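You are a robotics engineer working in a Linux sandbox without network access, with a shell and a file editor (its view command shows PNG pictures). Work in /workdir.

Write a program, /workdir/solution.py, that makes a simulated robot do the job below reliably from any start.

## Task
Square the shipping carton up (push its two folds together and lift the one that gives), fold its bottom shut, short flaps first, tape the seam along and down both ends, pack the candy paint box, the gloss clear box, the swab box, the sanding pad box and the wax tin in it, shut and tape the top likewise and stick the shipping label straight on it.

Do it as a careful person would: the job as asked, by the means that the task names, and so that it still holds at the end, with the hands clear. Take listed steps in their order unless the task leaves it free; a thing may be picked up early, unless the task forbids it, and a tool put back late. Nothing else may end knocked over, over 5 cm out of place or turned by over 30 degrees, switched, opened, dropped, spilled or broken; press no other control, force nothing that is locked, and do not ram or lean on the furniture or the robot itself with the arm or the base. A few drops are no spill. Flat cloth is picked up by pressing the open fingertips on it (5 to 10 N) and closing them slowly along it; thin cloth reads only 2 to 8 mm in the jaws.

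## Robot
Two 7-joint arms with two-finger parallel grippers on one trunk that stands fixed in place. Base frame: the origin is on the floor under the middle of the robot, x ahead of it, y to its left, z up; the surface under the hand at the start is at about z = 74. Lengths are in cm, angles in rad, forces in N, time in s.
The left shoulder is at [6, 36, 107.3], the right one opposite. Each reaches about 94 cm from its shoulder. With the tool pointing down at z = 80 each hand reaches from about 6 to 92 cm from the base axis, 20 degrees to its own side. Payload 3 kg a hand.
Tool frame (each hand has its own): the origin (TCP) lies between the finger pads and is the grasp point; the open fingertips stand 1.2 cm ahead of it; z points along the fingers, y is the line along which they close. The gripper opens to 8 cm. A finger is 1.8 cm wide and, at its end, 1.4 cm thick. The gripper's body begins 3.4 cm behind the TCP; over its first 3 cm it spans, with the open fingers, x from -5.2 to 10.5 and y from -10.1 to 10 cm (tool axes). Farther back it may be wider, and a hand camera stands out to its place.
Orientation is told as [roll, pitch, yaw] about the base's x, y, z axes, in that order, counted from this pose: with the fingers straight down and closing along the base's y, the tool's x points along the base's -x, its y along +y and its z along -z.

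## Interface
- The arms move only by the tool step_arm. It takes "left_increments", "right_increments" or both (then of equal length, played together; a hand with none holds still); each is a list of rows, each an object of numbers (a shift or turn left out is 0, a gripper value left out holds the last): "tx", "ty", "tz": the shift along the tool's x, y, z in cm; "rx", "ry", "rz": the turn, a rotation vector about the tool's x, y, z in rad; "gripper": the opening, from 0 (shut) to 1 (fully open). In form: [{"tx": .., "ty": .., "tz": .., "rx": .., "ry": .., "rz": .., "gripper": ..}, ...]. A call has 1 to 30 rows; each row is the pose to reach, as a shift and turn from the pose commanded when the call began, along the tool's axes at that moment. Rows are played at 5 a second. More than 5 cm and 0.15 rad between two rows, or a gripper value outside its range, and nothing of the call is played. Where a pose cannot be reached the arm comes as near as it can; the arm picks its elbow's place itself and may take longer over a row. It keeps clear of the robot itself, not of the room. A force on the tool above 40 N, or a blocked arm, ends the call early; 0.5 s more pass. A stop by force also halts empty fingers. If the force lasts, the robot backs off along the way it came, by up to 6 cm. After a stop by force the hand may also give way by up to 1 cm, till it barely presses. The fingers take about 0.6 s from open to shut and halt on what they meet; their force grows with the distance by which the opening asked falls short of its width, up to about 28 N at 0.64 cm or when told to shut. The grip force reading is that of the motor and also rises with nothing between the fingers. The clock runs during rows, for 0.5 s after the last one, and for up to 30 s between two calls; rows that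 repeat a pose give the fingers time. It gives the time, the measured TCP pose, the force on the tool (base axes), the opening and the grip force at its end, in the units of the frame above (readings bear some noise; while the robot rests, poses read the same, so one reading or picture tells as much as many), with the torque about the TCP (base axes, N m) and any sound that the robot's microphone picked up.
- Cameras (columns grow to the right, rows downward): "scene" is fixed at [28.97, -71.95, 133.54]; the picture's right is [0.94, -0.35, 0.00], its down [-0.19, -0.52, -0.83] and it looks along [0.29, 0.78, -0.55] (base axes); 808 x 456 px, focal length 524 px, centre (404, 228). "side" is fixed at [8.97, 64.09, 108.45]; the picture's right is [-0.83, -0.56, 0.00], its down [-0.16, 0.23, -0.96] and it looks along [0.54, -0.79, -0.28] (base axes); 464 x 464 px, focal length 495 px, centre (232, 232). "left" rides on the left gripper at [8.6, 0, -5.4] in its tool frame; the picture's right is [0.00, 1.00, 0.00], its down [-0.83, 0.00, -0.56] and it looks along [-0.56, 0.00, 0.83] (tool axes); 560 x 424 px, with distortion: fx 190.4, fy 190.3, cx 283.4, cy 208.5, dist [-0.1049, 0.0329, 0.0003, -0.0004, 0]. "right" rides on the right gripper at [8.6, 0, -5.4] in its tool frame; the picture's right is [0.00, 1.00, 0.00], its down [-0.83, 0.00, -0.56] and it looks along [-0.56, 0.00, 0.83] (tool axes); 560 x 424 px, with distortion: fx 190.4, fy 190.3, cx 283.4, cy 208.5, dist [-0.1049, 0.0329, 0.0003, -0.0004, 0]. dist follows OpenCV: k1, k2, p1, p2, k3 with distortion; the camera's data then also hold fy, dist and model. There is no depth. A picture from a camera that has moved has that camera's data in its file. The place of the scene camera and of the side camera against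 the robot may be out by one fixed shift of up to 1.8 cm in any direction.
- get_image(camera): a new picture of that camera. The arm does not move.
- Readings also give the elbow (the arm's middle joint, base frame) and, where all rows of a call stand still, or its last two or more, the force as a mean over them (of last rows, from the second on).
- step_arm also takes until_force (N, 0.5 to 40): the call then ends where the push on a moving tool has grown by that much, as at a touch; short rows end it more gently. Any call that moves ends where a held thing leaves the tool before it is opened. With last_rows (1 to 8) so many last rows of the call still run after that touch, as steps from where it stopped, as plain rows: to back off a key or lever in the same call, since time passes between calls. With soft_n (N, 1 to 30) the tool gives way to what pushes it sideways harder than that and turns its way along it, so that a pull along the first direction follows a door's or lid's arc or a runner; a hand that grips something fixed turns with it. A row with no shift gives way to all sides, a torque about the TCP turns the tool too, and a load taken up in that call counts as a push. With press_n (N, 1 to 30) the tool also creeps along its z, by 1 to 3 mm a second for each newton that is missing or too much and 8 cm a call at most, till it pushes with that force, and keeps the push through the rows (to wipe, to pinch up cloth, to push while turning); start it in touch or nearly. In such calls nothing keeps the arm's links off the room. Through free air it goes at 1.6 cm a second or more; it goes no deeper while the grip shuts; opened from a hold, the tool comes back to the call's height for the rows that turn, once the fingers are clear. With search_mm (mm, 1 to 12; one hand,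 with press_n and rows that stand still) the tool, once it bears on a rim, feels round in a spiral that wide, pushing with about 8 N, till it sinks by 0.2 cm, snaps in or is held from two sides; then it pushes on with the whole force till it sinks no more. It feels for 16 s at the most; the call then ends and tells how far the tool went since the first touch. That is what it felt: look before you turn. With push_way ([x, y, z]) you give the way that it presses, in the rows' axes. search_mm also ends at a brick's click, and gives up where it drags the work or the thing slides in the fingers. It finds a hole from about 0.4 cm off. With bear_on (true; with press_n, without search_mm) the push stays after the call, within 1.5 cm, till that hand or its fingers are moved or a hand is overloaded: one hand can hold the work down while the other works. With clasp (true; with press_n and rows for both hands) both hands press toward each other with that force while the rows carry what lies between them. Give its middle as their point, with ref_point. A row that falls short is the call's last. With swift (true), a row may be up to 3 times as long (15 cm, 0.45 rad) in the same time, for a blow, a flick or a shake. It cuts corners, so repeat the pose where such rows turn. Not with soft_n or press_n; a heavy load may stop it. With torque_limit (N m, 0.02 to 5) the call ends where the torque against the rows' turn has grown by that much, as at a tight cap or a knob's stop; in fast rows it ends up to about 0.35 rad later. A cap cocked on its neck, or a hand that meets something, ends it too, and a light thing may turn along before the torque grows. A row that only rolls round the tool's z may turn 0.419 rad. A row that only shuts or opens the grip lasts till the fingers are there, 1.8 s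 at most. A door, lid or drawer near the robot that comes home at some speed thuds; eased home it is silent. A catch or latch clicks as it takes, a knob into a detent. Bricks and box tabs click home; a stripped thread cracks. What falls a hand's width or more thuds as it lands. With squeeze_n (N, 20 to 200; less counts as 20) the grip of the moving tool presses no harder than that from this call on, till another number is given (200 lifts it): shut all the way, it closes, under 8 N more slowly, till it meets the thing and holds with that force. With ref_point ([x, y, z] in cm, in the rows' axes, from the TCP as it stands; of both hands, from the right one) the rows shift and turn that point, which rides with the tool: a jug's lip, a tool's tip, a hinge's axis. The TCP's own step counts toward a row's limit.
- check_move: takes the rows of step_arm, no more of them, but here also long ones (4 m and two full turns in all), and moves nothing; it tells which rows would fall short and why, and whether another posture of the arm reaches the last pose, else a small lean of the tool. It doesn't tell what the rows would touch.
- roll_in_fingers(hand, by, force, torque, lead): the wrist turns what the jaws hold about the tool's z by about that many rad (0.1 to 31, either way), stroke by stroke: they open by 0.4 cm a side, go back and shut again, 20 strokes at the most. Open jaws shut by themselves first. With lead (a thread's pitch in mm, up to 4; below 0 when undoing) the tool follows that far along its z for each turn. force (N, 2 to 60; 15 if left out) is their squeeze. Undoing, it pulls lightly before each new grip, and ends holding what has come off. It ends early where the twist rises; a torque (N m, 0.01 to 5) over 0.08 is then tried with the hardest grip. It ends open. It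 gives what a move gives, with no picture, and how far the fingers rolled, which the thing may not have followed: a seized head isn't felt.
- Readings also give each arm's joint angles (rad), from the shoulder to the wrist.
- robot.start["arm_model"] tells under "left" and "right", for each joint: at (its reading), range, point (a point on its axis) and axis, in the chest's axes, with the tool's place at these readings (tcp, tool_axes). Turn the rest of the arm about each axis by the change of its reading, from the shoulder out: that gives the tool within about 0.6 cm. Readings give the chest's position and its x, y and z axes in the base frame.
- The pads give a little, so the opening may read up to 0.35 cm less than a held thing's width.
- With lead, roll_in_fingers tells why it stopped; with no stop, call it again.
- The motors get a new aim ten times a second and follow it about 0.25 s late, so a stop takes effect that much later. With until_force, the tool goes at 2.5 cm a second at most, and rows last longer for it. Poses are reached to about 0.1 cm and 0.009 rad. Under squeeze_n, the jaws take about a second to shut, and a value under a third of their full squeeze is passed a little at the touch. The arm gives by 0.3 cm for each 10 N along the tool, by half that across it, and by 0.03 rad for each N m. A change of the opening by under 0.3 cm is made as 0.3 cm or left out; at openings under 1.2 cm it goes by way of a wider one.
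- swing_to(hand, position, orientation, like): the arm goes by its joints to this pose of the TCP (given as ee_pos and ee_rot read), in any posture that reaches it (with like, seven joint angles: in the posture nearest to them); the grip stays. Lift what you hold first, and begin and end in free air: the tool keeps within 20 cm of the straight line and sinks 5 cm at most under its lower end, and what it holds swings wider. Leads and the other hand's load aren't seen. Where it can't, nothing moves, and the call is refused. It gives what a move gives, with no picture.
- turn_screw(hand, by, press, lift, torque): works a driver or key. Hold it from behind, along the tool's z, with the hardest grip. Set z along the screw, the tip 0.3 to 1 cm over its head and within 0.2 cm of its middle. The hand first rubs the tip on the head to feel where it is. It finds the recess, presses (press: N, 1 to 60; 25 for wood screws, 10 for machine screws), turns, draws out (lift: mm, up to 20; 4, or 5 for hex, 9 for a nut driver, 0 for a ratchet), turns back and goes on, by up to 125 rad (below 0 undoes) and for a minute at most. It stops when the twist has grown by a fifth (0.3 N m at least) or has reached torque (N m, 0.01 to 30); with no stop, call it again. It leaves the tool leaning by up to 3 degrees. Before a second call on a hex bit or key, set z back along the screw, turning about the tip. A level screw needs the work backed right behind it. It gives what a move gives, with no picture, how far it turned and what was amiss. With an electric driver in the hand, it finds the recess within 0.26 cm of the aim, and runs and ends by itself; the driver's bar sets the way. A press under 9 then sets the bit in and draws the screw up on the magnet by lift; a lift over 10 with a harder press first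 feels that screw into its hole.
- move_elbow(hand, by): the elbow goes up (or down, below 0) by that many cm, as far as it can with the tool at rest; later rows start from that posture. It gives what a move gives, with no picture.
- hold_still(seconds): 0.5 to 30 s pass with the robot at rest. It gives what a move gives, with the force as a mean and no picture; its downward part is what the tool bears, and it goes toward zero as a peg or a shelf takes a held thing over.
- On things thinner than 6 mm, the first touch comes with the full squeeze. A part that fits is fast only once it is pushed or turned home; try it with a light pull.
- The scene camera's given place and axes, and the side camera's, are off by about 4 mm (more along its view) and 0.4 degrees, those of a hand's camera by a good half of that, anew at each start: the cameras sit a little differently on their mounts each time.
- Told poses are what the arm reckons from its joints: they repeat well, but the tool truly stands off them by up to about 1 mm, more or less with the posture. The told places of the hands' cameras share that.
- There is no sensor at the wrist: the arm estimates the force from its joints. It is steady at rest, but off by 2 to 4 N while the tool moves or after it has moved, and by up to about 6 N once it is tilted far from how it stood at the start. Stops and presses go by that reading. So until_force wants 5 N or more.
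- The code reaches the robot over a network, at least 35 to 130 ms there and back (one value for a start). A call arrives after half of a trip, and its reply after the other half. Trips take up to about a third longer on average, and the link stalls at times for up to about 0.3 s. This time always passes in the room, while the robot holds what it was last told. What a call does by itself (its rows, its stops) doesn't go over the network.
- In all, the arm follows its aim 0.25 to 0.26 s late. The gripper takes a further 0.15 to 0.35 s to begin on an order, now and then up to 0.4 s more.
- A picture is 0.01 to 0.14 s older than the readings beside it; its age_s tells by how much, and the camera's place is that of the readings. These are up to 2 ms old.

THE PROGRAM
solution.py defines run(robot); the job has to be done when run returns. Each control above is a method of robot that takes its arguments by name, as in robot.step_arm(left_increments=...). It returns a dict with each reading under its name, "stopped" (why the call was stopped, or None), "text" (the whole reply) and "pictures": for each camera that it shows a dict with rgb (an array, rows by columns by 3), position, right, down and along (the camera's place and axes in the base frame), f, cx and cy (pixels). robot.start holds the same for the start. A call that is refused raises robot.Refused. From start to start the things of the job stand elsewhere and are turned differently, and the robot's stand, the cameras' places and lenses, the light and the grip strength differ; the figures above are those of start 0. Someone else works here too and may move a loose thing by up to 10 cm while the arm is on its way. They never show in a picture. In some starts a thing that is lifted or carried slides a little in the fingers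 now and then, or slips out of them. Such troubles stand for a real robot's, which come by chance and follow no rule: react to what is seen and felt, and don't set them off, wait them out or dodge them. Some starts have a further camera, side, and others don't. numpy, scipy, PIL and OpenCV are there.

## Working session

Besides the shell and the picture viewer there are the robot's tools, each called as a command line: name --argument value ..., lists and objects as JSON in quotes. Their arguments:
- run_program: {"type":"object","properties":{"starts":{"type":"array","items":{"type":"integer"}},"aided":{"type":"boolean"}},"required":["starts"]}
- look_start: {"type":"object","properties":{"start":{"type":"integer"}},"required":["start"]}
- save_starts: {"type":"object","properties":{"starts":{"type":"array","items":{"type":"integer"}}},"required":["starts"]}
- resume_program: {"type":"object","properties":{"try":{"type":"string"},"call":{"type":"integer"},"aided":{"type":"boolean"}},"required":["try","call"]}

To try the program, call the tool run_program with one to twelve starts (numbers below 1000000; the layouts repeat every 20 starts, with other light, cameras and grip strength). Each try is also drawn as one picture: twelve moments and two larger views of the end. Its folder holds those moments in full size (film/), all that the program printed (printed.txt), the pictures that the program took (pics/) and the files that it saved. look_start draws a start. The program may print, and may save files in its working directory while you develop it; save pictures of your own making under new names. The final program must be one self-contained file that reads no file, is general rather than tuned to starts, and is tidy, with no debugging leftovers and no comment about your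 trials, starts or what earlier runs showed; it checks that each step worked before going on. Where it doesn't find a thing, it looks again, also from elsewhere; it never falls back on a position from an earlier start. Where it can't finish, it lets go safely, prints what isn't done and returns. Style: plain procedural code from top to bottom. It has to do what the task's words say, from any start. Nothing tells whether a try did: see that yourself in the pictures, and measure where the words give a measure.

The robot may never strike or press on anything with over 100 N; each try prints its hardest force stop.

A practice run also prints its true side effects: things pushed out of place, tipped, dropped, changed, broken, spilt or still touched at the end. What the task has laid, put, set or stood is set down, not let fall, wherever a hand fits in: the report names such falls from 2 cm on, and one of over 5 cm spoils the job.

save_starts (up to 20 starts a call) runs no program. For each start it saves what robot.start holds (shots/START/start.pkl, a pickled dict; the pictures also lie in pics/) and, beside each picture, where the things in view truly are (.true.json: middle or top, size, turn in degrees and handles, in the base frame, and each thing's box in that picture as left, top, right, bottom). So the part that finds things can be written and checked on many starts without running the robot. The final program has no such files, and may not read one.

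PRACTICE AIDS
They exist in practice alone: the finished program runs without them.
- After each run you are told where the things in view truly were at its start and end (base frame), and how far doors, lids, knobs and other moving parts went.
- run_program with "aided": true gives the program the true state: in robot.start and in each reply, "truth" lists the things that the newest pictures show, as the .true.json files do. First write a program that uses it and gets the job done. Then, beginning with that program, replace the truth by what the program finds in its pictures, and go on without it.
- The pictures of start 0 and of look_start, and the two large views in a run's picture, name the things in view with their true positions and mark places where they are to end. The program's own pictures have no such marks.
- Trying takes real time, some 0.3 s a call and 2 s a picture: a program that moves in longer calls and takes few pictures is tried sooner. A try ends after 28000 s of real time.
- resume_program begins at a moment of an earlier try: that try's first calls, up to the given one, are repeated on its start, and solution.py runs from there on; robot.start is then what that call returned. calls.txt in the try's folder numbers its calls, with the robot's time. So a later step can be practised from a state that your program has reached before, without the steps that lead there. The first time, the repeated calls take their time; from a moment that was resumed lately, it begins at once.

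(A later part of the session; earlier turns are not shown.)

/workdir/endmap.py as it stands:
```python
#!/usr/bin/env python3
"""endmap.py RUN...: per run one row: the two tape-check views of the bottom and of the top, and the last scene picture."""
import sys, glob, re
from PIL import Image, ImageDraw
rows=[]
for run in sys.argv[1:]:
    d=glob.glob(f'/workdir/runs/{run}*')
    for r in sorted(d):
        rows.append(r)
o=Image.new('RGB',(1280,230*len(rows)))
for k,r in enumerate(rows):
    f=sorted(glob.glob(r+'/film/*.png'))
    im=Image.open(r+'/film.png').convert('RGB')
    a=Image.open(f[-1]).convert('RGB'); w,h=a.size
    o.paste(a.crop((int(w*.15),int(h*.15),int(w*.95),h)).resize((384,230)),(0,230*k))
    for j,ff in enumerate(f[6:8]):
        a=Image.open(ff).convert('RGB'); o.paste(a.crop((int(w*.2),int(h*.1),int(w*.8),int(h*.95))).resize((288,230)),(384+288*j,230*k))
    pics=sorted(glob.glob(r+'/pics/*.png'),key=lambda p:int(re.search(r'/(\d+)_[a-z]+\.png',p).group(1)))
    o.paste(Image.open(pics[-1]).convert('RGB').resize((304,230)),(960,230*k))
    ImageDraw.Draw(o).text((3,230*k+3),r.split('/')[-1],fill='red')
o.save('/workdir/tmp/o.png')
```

run_program --starts '[52,53,54,60,61,62]'

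```text
start 52: the program ran to its end; ended at 1355 s after 641 calls; force stops 0; side effects: none; picture: runs/108_start52/film.png
truly, at the start (base frame, cm): shipping carton middle [46.5, -9.3, 74.2], turned -91.0 degrees; candy paint box middle [39.0, 25.2, 76.7], turned 2.0 degrees; shipping carton inside top [42.1, -9.2, 82.8], turned -91.0 degrees; gloss clear box middle [55.0, 25.7, 76.7], turned 2.0 degrees; swab box middle [37.8, 15.2, 75.9], turned 2.0 degrees; sanding pad box middle [49.1, 15.5, 76.3], turned 2.0 degrees; wax tin middle [59.5, 15.8, 76.1], turned -88.0 degrees; shipping label middle [68.6, -28.7, 81.5], turned -83.0 degrees; goods board middle [48.2, 20.0, 74.4], turned -88.0 degrees; label feeder middle [71.2, -28.3, 77.7], turned -83.0 degrees; shipping carton back top flap middle [55.7, -26.4, 75.2], turned to 0.0 degrees (shut 90.0, open 0.0); shipping carton back wall middle [46.3, -26.3, 75.2], turned to 178.0 degrees (shut 90.0, open 0.0); shipping carton right wall middle [46.2, -29.8, 74.5], turned to 2.0 degrees (shut 90.0, open 0.0); shipping carton front top flap middle [55.9, -9.4, 74.2], turned to 0.0 degrees (shut 90.0, open 0.0); shipping carton left top flap middle [55.6, -5.9, 74.9], turned to 0.0 degrees (shut 90.0, open 0.0); carton leaflet middle [81.8, 2.3, 87.3], turned -83.0 degrees
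truly, at the end (base frame, cm): shipping carton middle [58.7, -5.5, 79.2], turned -90.0 degrees; candy paint box middle [53.0, -3.2, 76.5], turned 1.0 degrees; shipping carton inside top [50.0, -5.4, 74.8], turned -90.0 degrees; gloss clear box middle [47.3, -7.6, 76.4], turned 0.0 degrees; swab box middle [54.1, -5.4, 79.5], turned -1.0 degrees; sanding pad box middle [45.3, -6.0, 79.9], turned -1.0 degrees; wax tin middle [53.2, -5.3, 81.9], turned -9.0 degrees; shipping label middle [45.9, -8.5, 84.5], turned 0.0 degrees; shipping carton right top flap middle [49.8, -13.5, 83.8], turned to 90.9 degrees (shut 90.0, open 0.0); shipping carton left top flap middle [50.2, 2.2, 83.9], turned to 89.9 degrees (shut 90.0, open 0.0); shipping carton back top flap middle [45.7, -5.9, 84.3], turned to 90.1 degrees (shut 90.0, open 0.0); shipping carton front top flap middle [54.4, -5.5, 84.3], turned to 90.2 degrees (shut 90.0, open 0.0); shipping carton right wall middle [49.9, -17.9, 79.2], turned to 88.4 degrees (shut 90.0, open 0.0); shipping carton left wall middle [50.1, 6.5, 79.2], turned to 88.4 degrees (shut 90.0, open 0.0); shipping carton back wall middle [41.3, -5.8, 79.2], turned to 91.6 degrees (shut 90.0, open 0.0); shipping carton left bottom flap middle [50.2, 2.2, 74.5], turned to 89.7 degrees (shut 90.0, open 0.0)
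truly, parts that move: shipping carton back top flap turns from 90 (shut) to 0 (open) degrees: 0 at the start, -1 to 90.3 on the way, 90.1 at the end; shipping carton back wall turns from 90 (shut) to 0 (open) degrees: 178 at the start, 45.2 to 178 on the way, 91.6 at the end; shipping carton right wall turns from 90 (shut) to 0 (open) degrees: 2 at the start, 2 to 134.8 on the way, 88.4 at the end; shipping carton front top flap turns from 90 (shut) to 0 (open) degrees: 0 at the start, 0 to 90.3 on the way, 90.2 at the end; shipping carton left top flap turns from 90 (shut) to 0 (open) degrees: 0 at the start, 0 to 145.8 on the way, 89.9 at the end; shipping carton right bottom flap turns from 90 (shut) to 0 (open) degrees: -0 at the start, -0 to 148.2 on the way, 89.7 at the end; shipping carton back bottom flap turns from 90 (shut) to 0 (open) degrees: 0 at the start, 0 to 90.3 on the way, 90 at the end; shipping carton left bottom flap turns from 90 (shut) to 0 (open) degrees: 0 at the start, 0 to 147.2 on the way, 89.7 at the end
The carton is packed, taped and labelled.

start 53: the program ran to its end; ended at 1559 s after 692 calls; force stops 0; side effects: none; picture: runs/108_start53/film.png
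truly, at the start (base frame, cm): shipping carton middle [48.1, -6.5, 74.2], turned -90.0 degrees; candy paint box middle [40.6, 25.0, 76.7], turned 0.0 degrees; shipping carton inside top [43.6, -6.5, 82.8], turned -90.0 degrees; gloss clear box middle [56.6, 25.0, 76.7], turned 0.0 degrees; swab box middle [39.1, 15.0, 75.9], turned 0.0 degrees; sanding pad box middle [50.4, 15.0, 76.3], turned 0.0 degrees; wax tin middle [60.8, 15.0, 76.1], turned -90.0 degrees; shipping label middle [69.0, -28.0, 81.5], turned -90.0 degrees; shipping carton back wall middle [48.1, -23.5, 75.2], turned to 178.0 degrees (shut 90.0, open 0.0); shipping carton back top flap middle [57.5, -23.5, 75.2], turned to 0.0 degrees (shut 90.0, open 0.0); shipping carton right top flap middle [57.1, -27.0, 74.5], turned to -0.0 degrees (shut 90.0, open 0.0); shipping carton right wall middle [48.1, -27.0, 74.5], turned to 2.0 degrees (shut 90.0, open 0.0); shipping carton front top flap middle [57.5, -6.5, 74.2], turned to 0.0 degrees (shut 90.0, open 0.0); shipping carton back bottom flap middle [38.7, -23.5, 75.2], turned to 0.0 degrees (shut 90.0, open 0.0); shipping carton left top flap middle [57.1, -3.0, 74.9], turned to 0.0 degrees (shut 90.0, open 0.0); shipping carton left wall middle [48.1, -3.0, 74.9], turned to 2.0 degrees (shut 90.0, open 0.0)
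truly, at the end (base frame, cm): shipping carton middle [58.7, -5.4, 79.2], turned -90.0 degrees; candy paint box middle [52.9, -3.0, 76.5], turned 0.0 degrees; shipping carton inside top [50.0, -5.4, 74.8], turned -90.0 degrees; gloss clear box middle [47.7, -7.4, 76.4], turned 0.0 degrees; swab box middle [54.3, -5.1, 79.5], turned 0.0 degrees; sanding pad box middle [45.7, -5.7, 79.9], turned 0.0 degrees; wax tin middle [53.1, -5.1, 81.9], turned -10.0 degrees; shipping label middle [45.9, -8.3, 84.5], turned 0.0 degrees; shipping carton right top flap middle [49.9, -13.4, 83.9], turned to 89.9 degrees (shut 90.0, open 0.0); shipping carton left top flap middle [50.1, 2.4, 83.9], turned to 90.3 degrees (shut 90.0, open 0.0); shipping carton back top flap middle [45.6, -5.6, 84.3], turned to 90.1 degrees (shut 90.0, open 0.0); shipping carton front top flap middle [54.4, -5.4, 84.3], turned to 90.2 degrees (shut 90.0, open 0.0); shipping carton right wall middle [49.9, -17.7, 79.2], turned to 89.0 degrees (shut 90.0, open 0.0); shipping carton left wall middle [50.0, 6.7, 79.2], turned to 89.0 degrees (shut 90.0, open 0.0); shipping carton back wall middle [41.3, -5.6, 79.2], turned to 91.0 degrees (shut 90.0, open 0.0); shipping carton right bottom flap middle [49.9, -13.4, 74.5], turned to 89.7 degrees (shut 90.0, open 0.0)
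truly, parts that move: shipping carton back wall turns from 90 (shut) to 0 (open) degrees: 178 at the start, 45.2 to 178 on the way, 91 at the end; shipping carton back top flap turns from 90 (shut) to 0 (open) degrees: 0 at the start, 0 to 90.3 on the way, 90.1 at the end; shipping carton right top flap turns from 90 (shut) to 0 (open) degrees: -0 at the start, -0 to 146.6 on the way, 89.9 at the end; shipping carton right wall turns from 90 (shut) to 0 (open) degrees: 2 at the start, 2 to 134.8 on the way, 89 at the end; shipping carton front top flap turns from 90 (shut) to 0 (open) degrees: 0 at the start, 0 to 90.3 on the way, 90.2 at the end; shipping carton back bottom flap turns from 90 (shut) to 0 (open) degrees: 0 at the start, 0 to 90.3 on the way, 90 at the end; shipping carton left top flap turns from 90 (shut) to 0 (open) degrees: 0 at the start, 0 to 148.4 on the way, 90.3 at the end; shipping carton left wall turns from 90 (shut) to 0 (open) degrees: 2 at the start, 2 to 134.8 on the way, 89 at the end
The tape gun slipped out of the fingers: a swing ended early: stopped (right hand): the held thing left the tool; the commanded pose is now the measured one
The carton is packed, taped and labelled.

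start 54: the program ran to its end; ended at 1408 s after 642 calls; force stops 0; side effects: none; picture: runs/108_start54/film.png
truly, at the start (base frame, cm): shipping carton middle [48.1, -6.5, 74.2], turned -90.0 degrees; candy paint box middle [40.6, 25.0, 76.7], turned 0.0 degrees; shipping carton inside top [43.6, -6.5, 82.8], turned -90.0 degrees; gloss clear box middle [56.6, 25.0, 76.7], turned 0.0 degrees; swab box middle [39.1, 15.0, 75.9], turned 0.0 degrees; sanding pad box middle [50.4, 15.0, 76.3], turned 0.0 degrees; wax tin middle [60.8, 15.0, 76.1], turned -90.0 degrees; shipping label middle [69.0, -28.0, 81.5], turned -90.0 degrees; label feeder middle [71.6, -28.0, 77.7], turned -90.0 degrees; shipping carton back top flap middle [57.5, -23.5, 75.2], turned to 0.0 degrees (shut 90.0, open 0.0); shipping carton right top flap middle [57.1, -27.0, 74.5], turned to -0.0 degrees (shut 90.0, open 0.0); shipping carton back wall middle [48.1, -23.5, 75.2], turned to 178.0 degrees (shut 90.0, open 0.0); shipping carton right wall middle [48.1, -27.0, 74.5], turned to 2.0 degrees (shut 90.0, open 0.0); shipping carton front top flap middle [57.5, -6.5, 74.2], turned to 0.0 degrees (shut 90.0, open 0.0); red tape gun middle [50.6, -46.0, 76.9], turned 5.0 degrees; shipping carton left top flap middle [57.1, -3.0, 74.9], turned to 0.0 degrees (shut 90.0, open 0.0)
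truly, at the end (base frame, cm): shipping carton middle [58.8, -5.2, 79.2], turned -90.0 degrees; candy paint box middle [53.0, -3.0, 76.5], turned 1.0 degrees; shipping carton inside top [50.1, -5.2, 74.8], turned -90.0 degrees; gloss clear box middle [47.6, -7.4, 76.4], turned 0.0 degrees; swab box middle [54.3, -5.0, 79.5], turned -1.0 degrees; sanding pad box middle [45.4, -5.7, 79.9], turned -1.0 degrees; wax tin middle [53.1, -5.1, 81.9], turned -11.0 degrees; shipping label middle [45.8, -8.0, 84.5], turned 0.0 degrees; shipping carton left top flap middle [50.2, 2.5, 83.9], turned to 89.9 degrees (shut 90.0, open 0.0); shipping carton right top flap middle [50.0, -13.2, 83.9], turned to 90.8 degrees (shut 90.0, open 0.0); shipping carton back top flap middle [45.7, -5.5, 84.3], turned to 90.1 degrees (shut 90.0, open 0.0); shipping carton front top flap middle [54.4, -5.2, 84.3], turned to 90.2 degrees (shut 90.0, open 0.0); shipping carton left wall middle [50.1, 6.8, 79.2], turned to 88.7 degrees (shut 90.0, open 0.0); shipping carton right wall middle [50.1, -17.5, 79.2], turned to 88.7 degrees (shut 90.0, open 0.0); shipping carton back wall middle [41.4, -5.5, 79.2], turned to 91.3 degrees (shut 90.0, open 0.0); shipping carton left bottom flap middle [50.2, 2.5, 74.5], turned to 89.7 degrees (shut 90.0, open 0.0)
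truly, parts that move: shipping carton back top flap turns from 90 (shut) to 0 (open) degrees: 0 at the start, 0 to 90.3 on the way, 90.1 at the end; shipping carton right top flap turns from 90 (shut) to 0 (open) degrees: -0 at the start, -0 to 149.5 on the way, 90.8 at the end; shipping carton back wall turns from 90 (shut) to 0 (open) degrees: 178 at the start, 45 to 178 on the way, 91.3 at the end; shipping carton right wall turns from 90 (shut) to 0 (open) degrees: 2 at the start, 2 to 135 on the way, 88.7 at the end; shipping carton front top flap turns from 90 (shut) to 0 (open) degrees: 0 at the start, -0.1 to 90.3 on the way, 90.2 at the end; shipping carton left top flap turns from 90 (shut) to 0 (open) degrees: 0 at the start, 0 to 144.7 on the way, 89.9 at the end; shipping carton right bottom flap turns from 90 (shut) to 0 (open) degrees: -0 at the start, -0 to 144.5 on the way, 89.7 at the end; shipping carton back bottom flap turns from 90 (shut) to 0 (open) degrees: 0 at the start, 0 to 90.3 on the way, 90 at the end
The carton is packed, taped and labelled.

start 60: the program ran to its end; ended at 1578 s after 697 calls; force stops 0; side effects: none; picture: runs/108_start60/film.png
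truly, at the start (base frame, cm): shipping carton middle [53.0, -6.8, 74.2], turned -113.0 degrees; candy paint box middle [42.0, 25.0, 76.7], turned 0.0 degrees; shipping carton inside top [48.9, -5.0, 82.8], turned -113.0 degrees; gloss clear box middle [58.0, 24.9, 76.7], turned 0.0 degrees; swab box middle [40.4, 15.0, 75.9], turned 0.0 degrees; sanding pad box middle [51.7, 15.0, 76.3], turned 0.0 degrees; wax tin middle [62.1, 14.9, 76.1], turned -90.0 degrees; shipping label middle [68.5, -29.9, 81.5], turned -95.0 degrees; shipping carton back top flap middle [54.9, -26.1, 75.2], turned to 0.0 degrees (shut 90.0, open 0.0); shipping carton back wall middle [46.3, -22.4, 75.2], turned to 178.0 degrees (shut 90.0, open 0.0); goods board middle [51.0, 19.5, 74.4], turned -90.0 degrees; label feeder middle [71.1, -30.1, 77.7], turned -95.0 degrees; shipping carton front top flap middle [61.7, -10.5, 74.2], turned to 0.0 degrees (shut 90.0, open 0.0); shipping carton back bottom flap middle [37.7, -18.6, 75.2], turned to 0.0 degrees (shut 90.0, open 0.0); shipping carton left top flap middle [62.7, -7.1, 74.9], turned to 0.0 degrees (shut 90.0, open 0.0); shipping carton right bottom flap middle [36.7, -22.0, 74.5], turned to -0.0 degrees (shut 90.0, open 0.0)
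truly, at the end (base frame, cm): shipping carton middle [58.6, -5.6, 79.2], turned -91.0 degrees; candy paint box middle [52.8, -3.2, 76.5], turned 0.0 degrees; shipping carton inside top [49.9, -5.5, 74.8], turned -91.0 degrees; gloss clear box middle [47.3, -7.7, 76.4], turned 0.0 degrees; swab box middle [54.3, -5.5, 79.5], turned 0.0 degrees; sanding pad box middle [45.3, -6.1, 79.9], turned -2.0 degrees; wax tin middle [53.2, -5.6, 81.9], turned -9.0 degrees; shipping label middle [45.8, -8.3, 84.5], turned 0.0 degrees; shipping carton right top flap middle [49.7, -13.6, 83.9], turned to 89.9 degrees (shut 90.0, open 0.0); shipping carton left top flap middle [50.1, 2.2, 83.9], turned to 89.9 degrees (shut 90.0, open 0.0); shipping carton back top flap middle [45.5, -5.8, 84.3], turned to 90.1 degrees (shut 90.0, open 0.0); shipping carton front top flap middle [54.2, -5.6, 84.3], turned to 90.2 degrees (shut 90.0, open 0.0); shipping carton left wall middle [50.0, 6.5, 79.2], turned to 88.6 degrees (shut 90.0, open 0.0); shipping carton right wall middle [49.7, -17.9, 79.2], turned to 88.6 degrees (shut 90.0, open 0.0); shipping carton back wall middle [41.2, -5.8, 79.2], turned to 91.4 degrees (shut 90.0, open 0.0); shipping carton right bottom flap middle [49.7, -13.6, 74.5], turned to 89.7 degrees (shut 90.0, open 0.0)
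truly, parts that move: shipping carton back top flap turns from 90 (shut) to 0 (open) degrees: 0 at the start, 0 to 90.3 on the way, 90.1 at the end; shipping carton back wall turns from 90 (shut) to 0 (open) degrees: 178 at the start, 45.2 to 178 on the way, 91.4 at the end; shipping carton front top flap turns from 90 (shut) to 0 (open) degrees: 0 at the start, -0.3 to 90.3 on the way, 90.2 at the end; shipping carton back bottom flap turns from 90 (shut) to 0 (open) degrees: 0 at the start, 0 to 90.3 on the way, 90 at the end; shipping carton left top flap turns from 90 (shut) to 0 (open) degrees: 0 at the start, 0 to 147.1 on the way, 89.9 at the end; shipping carton right bottom flap turns from 90 (shut) to 0 (open) degrees: -0 at the start, -0 to 150.4 on the way, 89.7 at the end; shipping carton left wall turns from 90 (shut) to 0 (open) degrees: 2 at the start, 2 to 134.8 on the way, 88.6 at the end; shipping carton left bottom flap turns from 90 (shut) to 0 (open) degrees: 0 at the start, 0 to 148.8 on the way, 89.7 at the end
The tape gun slipped out of the fingers: a swing ended early: stopped (right hand): the held thing left the tool; the commanded pose is now the measured one
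The carton is packed, taped and labelled.

start 61: the program ran to its end; ended at 1459 s after 661 calls; force stops 0; side effects: none; picture: runs/108_start61/film.png
truly, at the start (base frame, cm): shipping carton middle [43.8, -8.6, 74.2], turned -90.0 degrees; candy paint box middle [42.9, 25.0, 76.7], turned -1.0 degrees; shipping carton inside top [39.4, -8.6, 82.8], turned -90.0 degrees; gloss clear box middle [58.9, 24.6, 76.7], turned -1.0 degrees; swab box middle [41.1, 15.0, 75.9], turned -1.0 degrees; sanding pad box middle [52.4, 14.7, 76.3], turned -1.0 degrees; wax tin middle [62.8, 14.5, 76.1], turned -91.0 degrees; shipping label middle [71.5, -27.0, 81.5], turned -104.0 degrees; shipping carton back top flap middle [53.2, -25.5, 75.2], turned to 0.0 degrees (shut 90.0, open 0.0); label feeder middle [74.0, -27.6, 77.7], turned -104.0 degrees; red tape gun middle [50.5, -44.3, 76.9], turned -1.0 degrees; shipping carton back wall middle [43.8, -25.5, 75.2], turned to 178.0 degrees (shut 90.0, open 0.0); shipping carton front top flap middle [53.2, -8.6, 74.2], turned to 0.0 degrees (shut 90.0, open 0.0); goods board middle [51.7, 19.3, 74.4], turned -91.0 degrees; shipping carton left top flap middle [52.8, -5.0, 74.9], turned to 0.0 degrees (shut 90.0, open 0.0); shipping carton back bottom flap middle [34.4, -25.5, 75.2], turned to 0.0 degrees (shut 90.0, open 0.0)
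truly, at the end (base frame, cm): shipping carton middle [58.8, -5.2, 79.2], turned -90.0 degrees; candy paint box middle [52.9, -3.1, 76.5], turned 1.0 degrees; shipping carton inside top [50.1, -5.3, 74.8], turned -90.0 degrees; gloss clear box middle [47.8, -7.6, 76.4], turned 1.0 degrees; swab box middle [54.2, -5.3, 79.5], turned 0.0 degrees; sanding pad box middle [45.5, -5.8, 79.9], turned -1.0 degrees; wax tin middle [53.2, -5.2, 81.9], turned -11.0 degrees; shipping label middle [46.1, -8.1, 84.5], turned 0.0 degrees; shipping carton left top flap middle [50.1, 2.4, 83.9], turned to 89.7 degrees (shut 90.0, open 0.0); shipping carton right top flap middle [50.0, -13.3, 83.8], turned to 91.7 degrees (shut 90.0, open 0.0); shipping carton back top flap middle [45.7, -5.7, 84.3], turned to 89.9 degrees (shut 90.0, open 0.0); shipping carton front top flap middle [54.4, -5.2, 84.3], turned to 89.9 degrees (shut 90.0, open 0.0); shipping carton left wall middle [50.0, 6.7, 79.2], turned to 88.5 degrees (shut 90.0, open 0.0); shipping carton right wall middle [50.1, -17.7, 79.2], turned to 88.5 degrees (shut 90.0, open 0.0); shipping carton back wall middle [41.4, -5.7, 79.2], turned to 91.5 degrees (shut 90.0, open 0.0); shipping carton left bottom flap middle [50.1, 2.4, 74.5], turned to 89.7 degrees (shut 90.0, open 0.0)
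truly, parts that move: shipping carton back top flap turns from 90 (shut) to 0 (open) degrees: 0 at the start, -0.3 to 90.3 on the way, 89.9 at the end; shipping carton back wall turns from 90 (shut) to 0 (open) degrees: 178 at the start, 45 to 178 on the way, 91.5 at the end; shipping carton front top flap turns from 90 (shut) to 0 (open) degrees: 0 at the start, 0 to 90.3 on the way, 89.9 at the end; shipping carton left top flap turns from 90 (shut) to 0 (open) degrees: 0 at the start, 0 to 147.1 on the way, 89.7 at the end; shipping carton back bottom flap turns from 90 (shut) to 0 (open) degrees: 0 at the start, 0 to 90.3 on the way, 90 at the end; shipping carton left wall turns from 90 (shut) to 0 (open) degrees: 2 at the start, 2 to 135 on the way, 88.5 at the end; shipping carton left bottom flap turns from 90 (shut) to 0 (open) degrees: 0 at the start, 0 to 149.7 on the way, 89.7 at the end; shipping carton front bottom flap turns from 90 (shut) to 0 (open) degrees: 0 at the start, 0 to 90.3 on the way, 90 at the end
The carton is packed, taped and labelled.

start 62: the program ran to its end; ended at 1394 s after 646 calls; force stops 0; side effects: none; picture: runs/108_start62/film.png
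truly, at the start (base frame, cm): shipping carton middle [45.4, -9.1, 74.2], turned -97.0 degrees; candy paint box middle [43.2, 26.9, 76.7], turned -11.0 degrees; shipping carton inside top [41.0, -8.6, 82.8], turned -97.0 degrees; gloss clear box middle [58.9, 23.8, 76.7], turned -11.0 degrees; swab box middle [39.8, 17.4, 75.9], turned -11.0 degrees; sanding pad box middle [50.9, 15.2, 76.3], turned -11.0 degrees; wax tin middle [61.1, 13.1, 76.1], turned -101.0 degrees; shipping label middle [69.0, -29.8, 81.5], turned -84.0 degrees; shipping carton back top flap middle [52.7, -27.1, 75.2], turned to 0.0 degrees (shut 90.0, open 0.0); shipping carton back wall middle [43.4, -26.0, 75.2], turned to 178.0 degrees (shut 90.0, open 0.0); shipping carton right wall middle [42.9, -29.5, 74.5], turned to 2.0 degrees (shut 90.0, open 0.0); goods board middle [51.0, 19.7, 74.4], turned -101.0 degrees; shipping carton front top flap middle [54.7, -10.2, 74.2], turned to 0.0 degrees (shut 90.0, open 0.0); shipping carton back bottom flap middle [34.1, -24.8, 75.2], turned to 0.0 degrees (shut 90.0, open 0.0); shipping carton left top flap middle [54.8, -6.7, 74.9], turned to 0.0 degrees (shut 90.0, open 0.0); shipping carton left wall middle [45.9, -5.6, 74.9], turned to 2.0 degrees (shut 90.0, open 0.0)
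truly, at the end (base frame, cm): candy paint box middle [52.6, -3.3, 76.5], turned 0.0 degrees; shipping carton inside top [49.8, -5.6, 74.8], turned -90.0 degrees; gloss clear box middle [47.4, -7.7, 76.4], turned 0.0 degrees; swab box middle [54.1, -5.3, 79.5], turned -1.0 degrees; sanding pad box middle [45.4, -5.9, 79.9], turned -1.0 degrees; wax tin middle [52.9, -5.3, 81.9], turned -22.0 degrees; shipping label middle [45.8, -8.1, 84.5], turned 0.0 degrees; shipping carton right top flap middle [49.8, -13.6, 83.8], turned to 91.5 degrees (shut 90.0, open 0.0); shipping carton left top flap middle [49.9, 2.2, 83.9], turned to 90.7 degrees (shut 90.0, open 0.0); shipping carton back top flap middle [45.4, -5.8, 84.3], turned to 90.2 degrees (shut 90.0, open 0.0); shipping carton front top flap middle [54.2, -5.6, 84.3], turned to 90.3 degrees (shut 90.0, open 0.0); shipping carton right wall middle [49.8, -17.9, 79.2], turned to 89.4 degrees (shut 90.0, open 0.0); shipping carton left wall middle [49.8, 6.5, 79.2], turned to 89.4 degrees (shut 90.0, open 0.0); shipping carton back wall middle [41.1, -5.7, 79.2], turned to 90.6 degrees (shut 90.0, open 0.0); shipping carton right bottom flap middle [49.8, -13.6, 74.5], turned to 89.7 degrees (shut 90.0, open 0.0); shipping carton left bottom flap middle [49.9, 2.2, 74.5], turned to 89.7 degrees (shut 90.0, open 0.0)
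truly, parts that move: shipping carton back top flap turns from 90 (shut) to 0 (open) degrees: 0 at the start, 0 to 90.4 on the way, 90.2 at the end; shipping carton back wall turns from 90 (shut) to 0 (open) degrees: 178 at the start, 45.1 to 178 on the way, 90.6 at the end; shipping carton right wall turns from 90 (shut) to 0 (open) degrees: 2 at the start, 2 to 134.9 on the way, 89.4 at the end; shipping carton front top flap turns from 90 (shut) to 0 (open) degrees: 0 at the start, 0 to 90.4 on the way, 90.3 at the end; shipping carton back bottom flap turns from 90 (shut) to 0 (open) degrees: 0 at the start, 0 to 90.3 on the way, 90 at the end; shipping carton left top flap turns from 90 (shut) to 0 (open) degrees: 0 at the start, 0 to 149.2 on the way, 90.7 at the end; shipping carton left wall turns from 90 (shut) to 0 (open) degrees: 2 at the start, 2 to 134.9 on the way, 89.4 at the end; shipping carton right bottom flap turns from 90 (shut) to 0 (open) degrees: -0 at the start, -0 to 148 on the way, 89.7 at the end
The carton is packed, taped and labelled.
```

```bash
cd /workdir && ./endmap.py 108_
```

```text
(no output)
```

View /workdir/tmp/o.png

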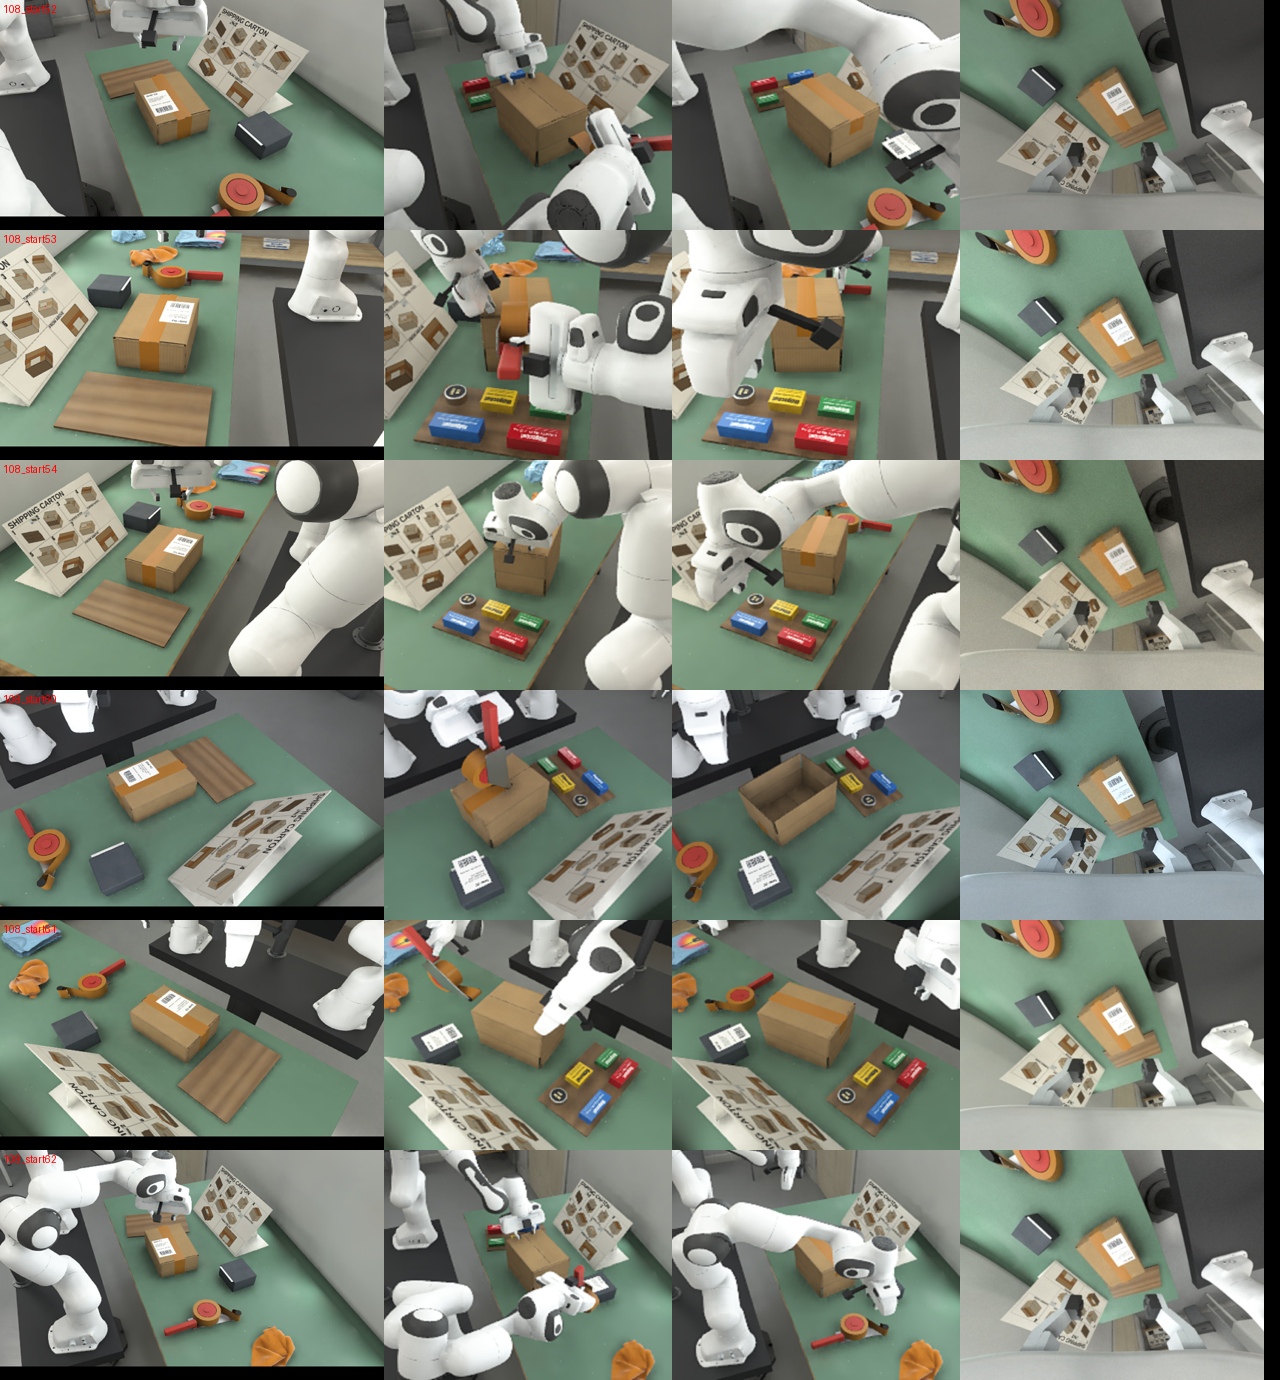

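```bash
cd /workdir && for r in 108_start53 108_start60; do awk '$4=="get_image"{printf "%s ",$2}' runs/$r/calls.txt | tr ' ' '\n' | awk '$1>1200' | tr '\n' ' '; echo; done; for r in 108_start53 108_start60 108_start52; do awk '$4=="get_image"{n++} END{print n}' runs/$r/calls.txt; done; ls runs/108_start53/film runs/108_start60/film | tr '\n' ' '
```

```text
1201.5 1210.3 1210.4 1224.3 1231.2 1250.7 1257.6 1259.9 1269.5 1347.5 1381.7 1393.7 1395.6 1406.0 1407.3 1447.2 1452.9 1464.0 1464.1 1475.9 1484.2 1497.5 1506.9 1545.7 1559.3 
1206.3 1230.7 1240.3 1266.2 1277.3 1299.9 1310.5 1356.3 1367.3 1389.7 1403.9 1406.5 1417.3 1418.7 1460.8 1466.7 1477.5 1477.6 1490.1 1498.3 1511.5 1522.2 1562.0 1577.7 
123
124
115
runs/108_start53/film: 00_0s.png 01_55s.png 02_113s.png 03_164s.png 04_251s.png 05_369s.png 06_520s.png 07_720s.png 08_998s.png 09_1173s.png 10_1375s.png 11_1559s.png  runs/108_start60/film: 00_0s.png 01_82s.png 02_106s.png 03_172s.png 04_269s.png 05_391s.png 06_497s.png 07_698s.png 08_962s.png 09_1258s.png 10_1398s.png 11_1578s.png 
```

run_program --starts '[63,64,65,66,67,68,69,70,71,72,73,74]'

```text
start 63: the program ran to its end; ended at 1381 s after 646 calls; force stops 0; side effects: none; picture: runs/109_start63/film.png
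truly, at the start (base frame, cm): shipping carton middle [46.2, -11.1, 74.2], turned -90.0 degrees; candy paint box middle [38.7, 23.3, 76.7], turned 7.0 degrees; shipping carton inside top [41.8, -11.1, 82.8], turned -90.0 degrees; gloss clear box middle [54.6, 25.4, 76.7], turned 7.0 degrees; swab box middle [38.5, 13.2, 75.9], turned 7.0 degrees; sanding pad box middle [49.7, 14.7, 76.3], turned 7.0 degrees; wax tin middle [60.0, 16.0, 76.1], turned -83.0 degrees; shipping label middle [67.9, -29.1, 81.5], turned -97.0 degrees; shipping carton back top flap middle [55.8, -28.0, 75.2], turned to 0.0 degrees (shut 90.0, open 0.0); shipping carton front top flap middle [55.6, -11.0, 74.2], turned to 0.0 degrees (shut 90.0, open 0.0); shipping carton left top flap middle [55.2, -7.5, 74.9], turned to 0.0 degrees (shut 90.0, open 0.0); shipping carton back wall middle [46.4, -28.1, 75.2], turned to 178.0 degrees (shut 90.0, open 0.0); shipping carton left wall middle [46.2, -7.6, 74.9], turned to 2.0 degrees (shut 90.0, open 0.0); label feeder middle [70.5, -29.4, 77.7], turned -97.0 degrees; shipping carton right wall middle [46.4, -31.6, 74.5], turned to 2.0 degrees (shut 90.0, open 0.0); goods board middle [48.3, 19.0, 74.4], turned -83.0 degrees
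truly, at the end (base frame, cm): shipping carton middle [58.6, -5.4, 79.2], turned -90.0 degrees; candy paint box middle [52.7, -3.3, 76.5], turned 0.0 degrees; shipping carton inside top [50.0, -5.3, 74.8], turned -90.0 degrees; gloss clear box middle [47.9, -7.7, 76.5], turned 0.0 degrees; swab box middle [54.1, -5.2, 79.5], turned -1.0 degrees; sanding pad box middle [45.6, -5.9, 79.9], turned 0.0 degrees; wax tin middle [53.2, -5.2, 81.9], turned -3.0 degrees; shipping label middle [46.0, -8.2, 84.5], turned 0.0 degrees; shipping carton right top flap middle [49.8, -13.5, 83.9], turned to 89.9 degrees (shut 90.0, open 0.0); shipping carton left top flap middle [50.1, 2.3, 83.9], turned to 89.9 degrees (shut 90.0, open 0.0); shipping carton back top flap middle [45.6, -5.9, 84.3], turned to 90.1 degrees (shut 90.0, open 0.0); shipping carton front top flap middle [54.3, -5.3, 84.3], turned to 90.2 degrees (shut 90.0, open 0.0); shipping carton right wall middle [49.9, -17.8, 79.2], turned to 88.0 degrees (shut 90.0, open 0.0); shipping carton left wall middle [50.0, 6.6, 79.2], turned to 88.0 degrees (shut 90.0, open 0.0); shipping carton back wall middle [41.3, -5.8, 79.2], turned to 92.0 degrees (shut 90.0, open 0.0); shipping carton left bottom flap middle [50.1, 2.3, 74.5], turned to 89.7 degrees (shut 90.0, open 0.0)
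truly, parts that move: shipping carton back top flap turns from 90 (shut) to 0 (open) degrees: 0 at the start, 0 to 90.3 on the way, 90.1 at the end; shipping carton front top flap turns from 90 (shut) to 0 (open) degrees: 0 at the start, 0 to 90.3 on the way, 90.2 at the end; shipping carton left top flap turns from 90 (shut) to 0 (open) degrees: 0 at the start, 0 to 147.8 on the way, 89.9 at the end; shipping carton back wall turns from 90 (shut) to 0 (open) degrees: 178 at the start, 45 to 178 on the way, 92 at the end; shipping carton left wall turns from 90 (shut) to 0 (open) degrees: 2 at the start, 2 to 135 on the way, 88 at the end; shipping carton right wall turns from 90 (shut) to 0 (open) degrees: 2 at the start, 2 to 135 on the way, 88 at the end; shipping carton back bottom flap turns from 90 (shut) to 0 (open) degrees: 0 at the start, 0 to 90.2 on the way, 90 at the end; shipping carton right bottom flap turns from 90 (shut) to 0 (open) degrees: -0 at the start, -0 to 145.5 on the way, 89.7 at the end
The carton is packed, taped and labelled.

start 64: the program ran to its end; ended at 1399 s after 644 calls; force stops 0; side effects: none; picture: runs/109_start64/film.png
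truly, at the start (base frame, cm): shipping carton middle [45.7, -8.4, 74.2], turned -78.0 degrees; candy paint box middle [41.4, 27.1, 76.7], turned -14.0 degrees; shipping carton inside top [41.3, -9.3, 82.8], turned -78.0 degrees; gloss clear box middle [56.9, 23.3, 76.7], turned -14.0 degrees; swab box middle [37.6, 17.8, 75.9], turned -14.0 degrees; sanding pad box middle [48.5, 15.1, 76.3], turned -14.0 degrees; wax tin middle [58.6, 12.6, 76.1], turned -104.0 degrees; shipping label middle [69.7, -26.8, 81.5], turned -96.0 degrees; goods board middle [48.8, 19.6, 74.4], turned -104.0 degrees; shipping carton back top flap middle [58.3, -23.1, 75.2], turned to 0.0 degrees (shut 90.0, open 0.0); shipping carton back wall middle [49.1, -25.0, 75.2], turned to 178.0 degrees (shut 90.0, open 0.0); shipping carton front top flap middle [54.9, -6.5, 74.2], turned to 0.0 degrees (shut 90.0, open 0.0); shipping carton left top flap middle [53.8, -3.1, 74.9], turned to 0.0 degrees (shut 90.0, open 0.0); shipping carton left wall middle [45.0, -5.0, 74.9], turned to 2.0 degrees (shut 90.0, open 0.0); shipping carton right top flap middle [58.6, -26.7, 74.5], turned to -0.0 degrees (shut 90.0, open 0.0); shipping carton back bottom flap middle [39.9, -26.9, 75.2], turned to 0.0 degrees (shut 90.0, open 0.0)
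truly, at the end (base frame, cm): shipping carton middle [58.6, -5.5, 79.2], turned -91.0 degrees; candy paint box middle [52.6, -3.3, 76.5], turned 0.0 degrees; shipping carton inside top [49.9, -5.3, 74.8], turned -91.0 degrees; gloss clear box middle [47.7, -7.7, 76.5], turned 0.0 degrees; swab box middle [54.2, -5.3, 79.5], turned 0.0 degrees; sanding pad box middle [45.5, -5.8, 79.9], turned -1.0 degrees; wax tin middle [53.0, -5.2, 81.9], turned -25.0 degrees; shipping label middle [46.0, -7.9, 84.5], turned 0.0 degrees; shipping carton right top flap middle [49.6, -13.4, 83.9], turned to 89.9 degrees (shut 90.0, open 0.0); shipping carton left top flap middle [50.1, 2.3, 83.9], turned to 89.9 degrees (shut 90.0, open 0.0); shipping carton back top flap middle [45.5, -5.8, 84.3], turned to 90.1 degrees (shut 90.0, open 0.0); shipping carton front top flap middle [54.2, -5.4, 84.3], turned to 90.2 degrees (shut 90.0, open 0.0); shipping carton right wall middle [49.7, -17.8, 79.2], turned to 88.1 degrees (shut 90.0, open 0.0); shipping carton left wall middle [50.1, 6.6, 79.2], turned to 88.1 degrees (shut 90.0, open 0.0); shipping carton back wall middle [41.2, -5.7, 79.2], turned to 91.9 degrees (shut 90.0, open 0.0); shipping carton right bottom flap middle [49.6, -13.4, 74.5], turned to 89.7 degrees (shut 90.0, open 0.0)
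truly, parts that move: shipping carton back top flap turns from 90 (shut) to 0 (open) degrees: 0 at the start, 0 to 90.3 on the way, 90.1 at the end; shipping carton back wall turns from 90 (shut) to 0 (open) degrees: 178 at the start, 45.1 to 178 on the way, 91.9 at the end; shipping carton front top flap turns from 90 (shut) to 0 (open) degrees: 0 at the start, 0 to 90.3 on the way, 90.2 at the end; shipping carton left top flap turns from 90 (shut) to 0 (open) degrees: 0 at the start, 0 to 146.3 on the way, 89.9 at the end; shipping carton left wall turns from 90 (shut) to 0 (open) degrees: 2 at the start, 2 to 134.9 on the way, 88.1 at the end; shipping carton right top flap turns from 90 (shut) to 0 (open) degrees: -0 at the start, -0.4 to 147.3 on the way, 89.9 at the end; shipping carton back bottom flap turns from 90 (shut) to 0 (open) degrees: 0 at the start, 0 to 90.3 on the way, 90 at the end; shipping carton right bottom flap turns from 90 (shut) to 0 (open) degrees: -0 at the start, -0 to 147.5 on the way, 89.7 at the end
The carton is packed, taped and labelled.

start 65: the program ran to its end; ended at 1379 s after 643 calls; force stops 0; side effects: none; picture: runs/109_start65/film.png
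truly, at the start (base frame, cm): shipping carton middle [47.5, -3.6, 74.2], turned -87.0 degrees; candy paint box middle [42.6, 25.0, 76.7], turned 0.0 degrees; shipping carton inside top [43.0, -3.8, 82.8], turned -87.0 degrees; gloss clear box middle [58.6, 25.2, 76.7], turned 0.0 degrees; swab box middle [41.2, 15.0, 75.9], turned 0.0 degrees; sanding pad box middle [52.5, 15.1, 76.3], turned 0.0 degrees; wax tin middle [62.9, 15.2, 76.1], turned -90.0 degrees; shipping label middle [69.6, -28.5, 81.5], turned -98.0 degrees; shipping carton back top flap middle [57.8, -20.0, 75.2], turned to 0.0 degrees (shut 90.0, open 0.0); goods board middle [51.6, 19.6, 74.4], turned -90.0 degrees; shipping carton back wall middle [48.4, -20.6, 75.2], turned to 178.0 degrees (shut 90.0, open 0.0); shipping carton right top flap middle [57.6, -23.6, 74.5], turned to -0.0 degrees (shut 90.0, open 0.0); shipping carton right wall middle [48.6, -24.1, 74.5], turned to 2.0 degrees (shut 90.0, open 0.0); label feeder middle [72.2, -28.8, 77.7], turned -98.0 degrees; shipping carton back bottom flap middle [39.1, -21.1, 75.2], turned to 0.0 degrees (shut 90.0, open 0.0); shipping carton front top flap middle [56.8, -3.1, 74.2], turned to 0.0 degrees (shut 90.0, open 0.0)
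truly, at the end (base frame, cm): shipping carton middle [58.8, -5.4, 79.2], turned -90.0 degrees; candy paint box middle [52.8, -3.3, 76.5], turned 0.0 degrees; shipping carton inside top [50.2, -5.3, 74.8], turned -90.0 degrees; gloss clear box middle [47.7, -7.7, 76.5], turned 0.0 degrees; swab box middle [54.3, -5.2, 79.5], turned 0.0 degrees; sanding pad box middle [45.6, -5.9, 79.9], turned 0.0 degrees; wax tin middle [53.2, -5.5, 81.9], turned -10.0 degrees; shipping label middle [46.0, -8.2, 84.5], turned 0.0 degrees; shipping carton right top flap middle [50.0, -13.4, 83.9], turned to 90.2 degrees (shut 90.0, open 0.0); shipping carton left top flap middle [50.3, 2.3, 83.9], turned to 89.9 degrees (shut 90.0, open 0.0); shipping carton back top flap middle [45.8, -5.8, 84.3], turned to 90.1 degrees (shut 90.0, open 0.0); shipping carton front top flap middle [54.5, -5.4, 84.3], turned to 90.2 degrees (shut 90.0, open 0.0); shipping carton right wall middle [50.1, -17.8, 79.2], turned to 88.4 degrees (shut 90.0, open 0.0); shipping carton left wall middle [50.2, 6.6, 79.2], turned to 88.4 degrees (shut 90.0, open 0.0); shipping carton back wall middle [41.5, -5.7, 79.2], turned to 91.6 degrees (shut 90.0, open 0.0); shipping carton right bottom flap middle [50.0, -13.4, 74.5], turned to 89.7 degrees (shut 90.0, open 0.0)
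truly, parts that move: shipping carton back top flap turns from 90 (shut) to 0 (open) degrees: 0 at the start, -0.5 to 90.3 on the way, 90.1 at the end; shipping carton back wall turns from 90 (shut) to 0 (open) degrees: 178 at the start, 45 to 178 on the way, 91.6 at the end; shipping carton right top flap turns from 90 (shut) to 0 (open) degrees: -0 at the start, -0.3 to 148.7 on the way, 90.2 at the end; shipping carton right wall turns from 90 (shut) to 0 (open) degrees: 2 at the start, 2 to 135 on the way, 88.4 at the end; shipping carton back bottom flap turns from 90 (shut) to 0 (open) degrees: 0 at the start, 0 to 90.3 on the way, 90 at the end; shipping carton front top flap turns from 90 (shut) to 0 (open) degrees: 0 at the start, -0.6 to 90.3 on the way, 90.2 at the end; shipping carton right bottom flap turns from 90 (shut) to 0 (open) degrees: -0 at the start, -0 to 148.2 on the way, 89.7 at the end; shipping carton left bottom flap turns from 90 (shut) to 0 (open) degrees: 0 at the start, 0 to 148.7 on the way, 89.7 at the end
The carton is packed, taped and labelled.

start 66: the program ran to its end; ended at 1473 s after 666 calls; force stops 1, the hardest at 40 N; side effects: none; picture: runs/109_start66/film.png
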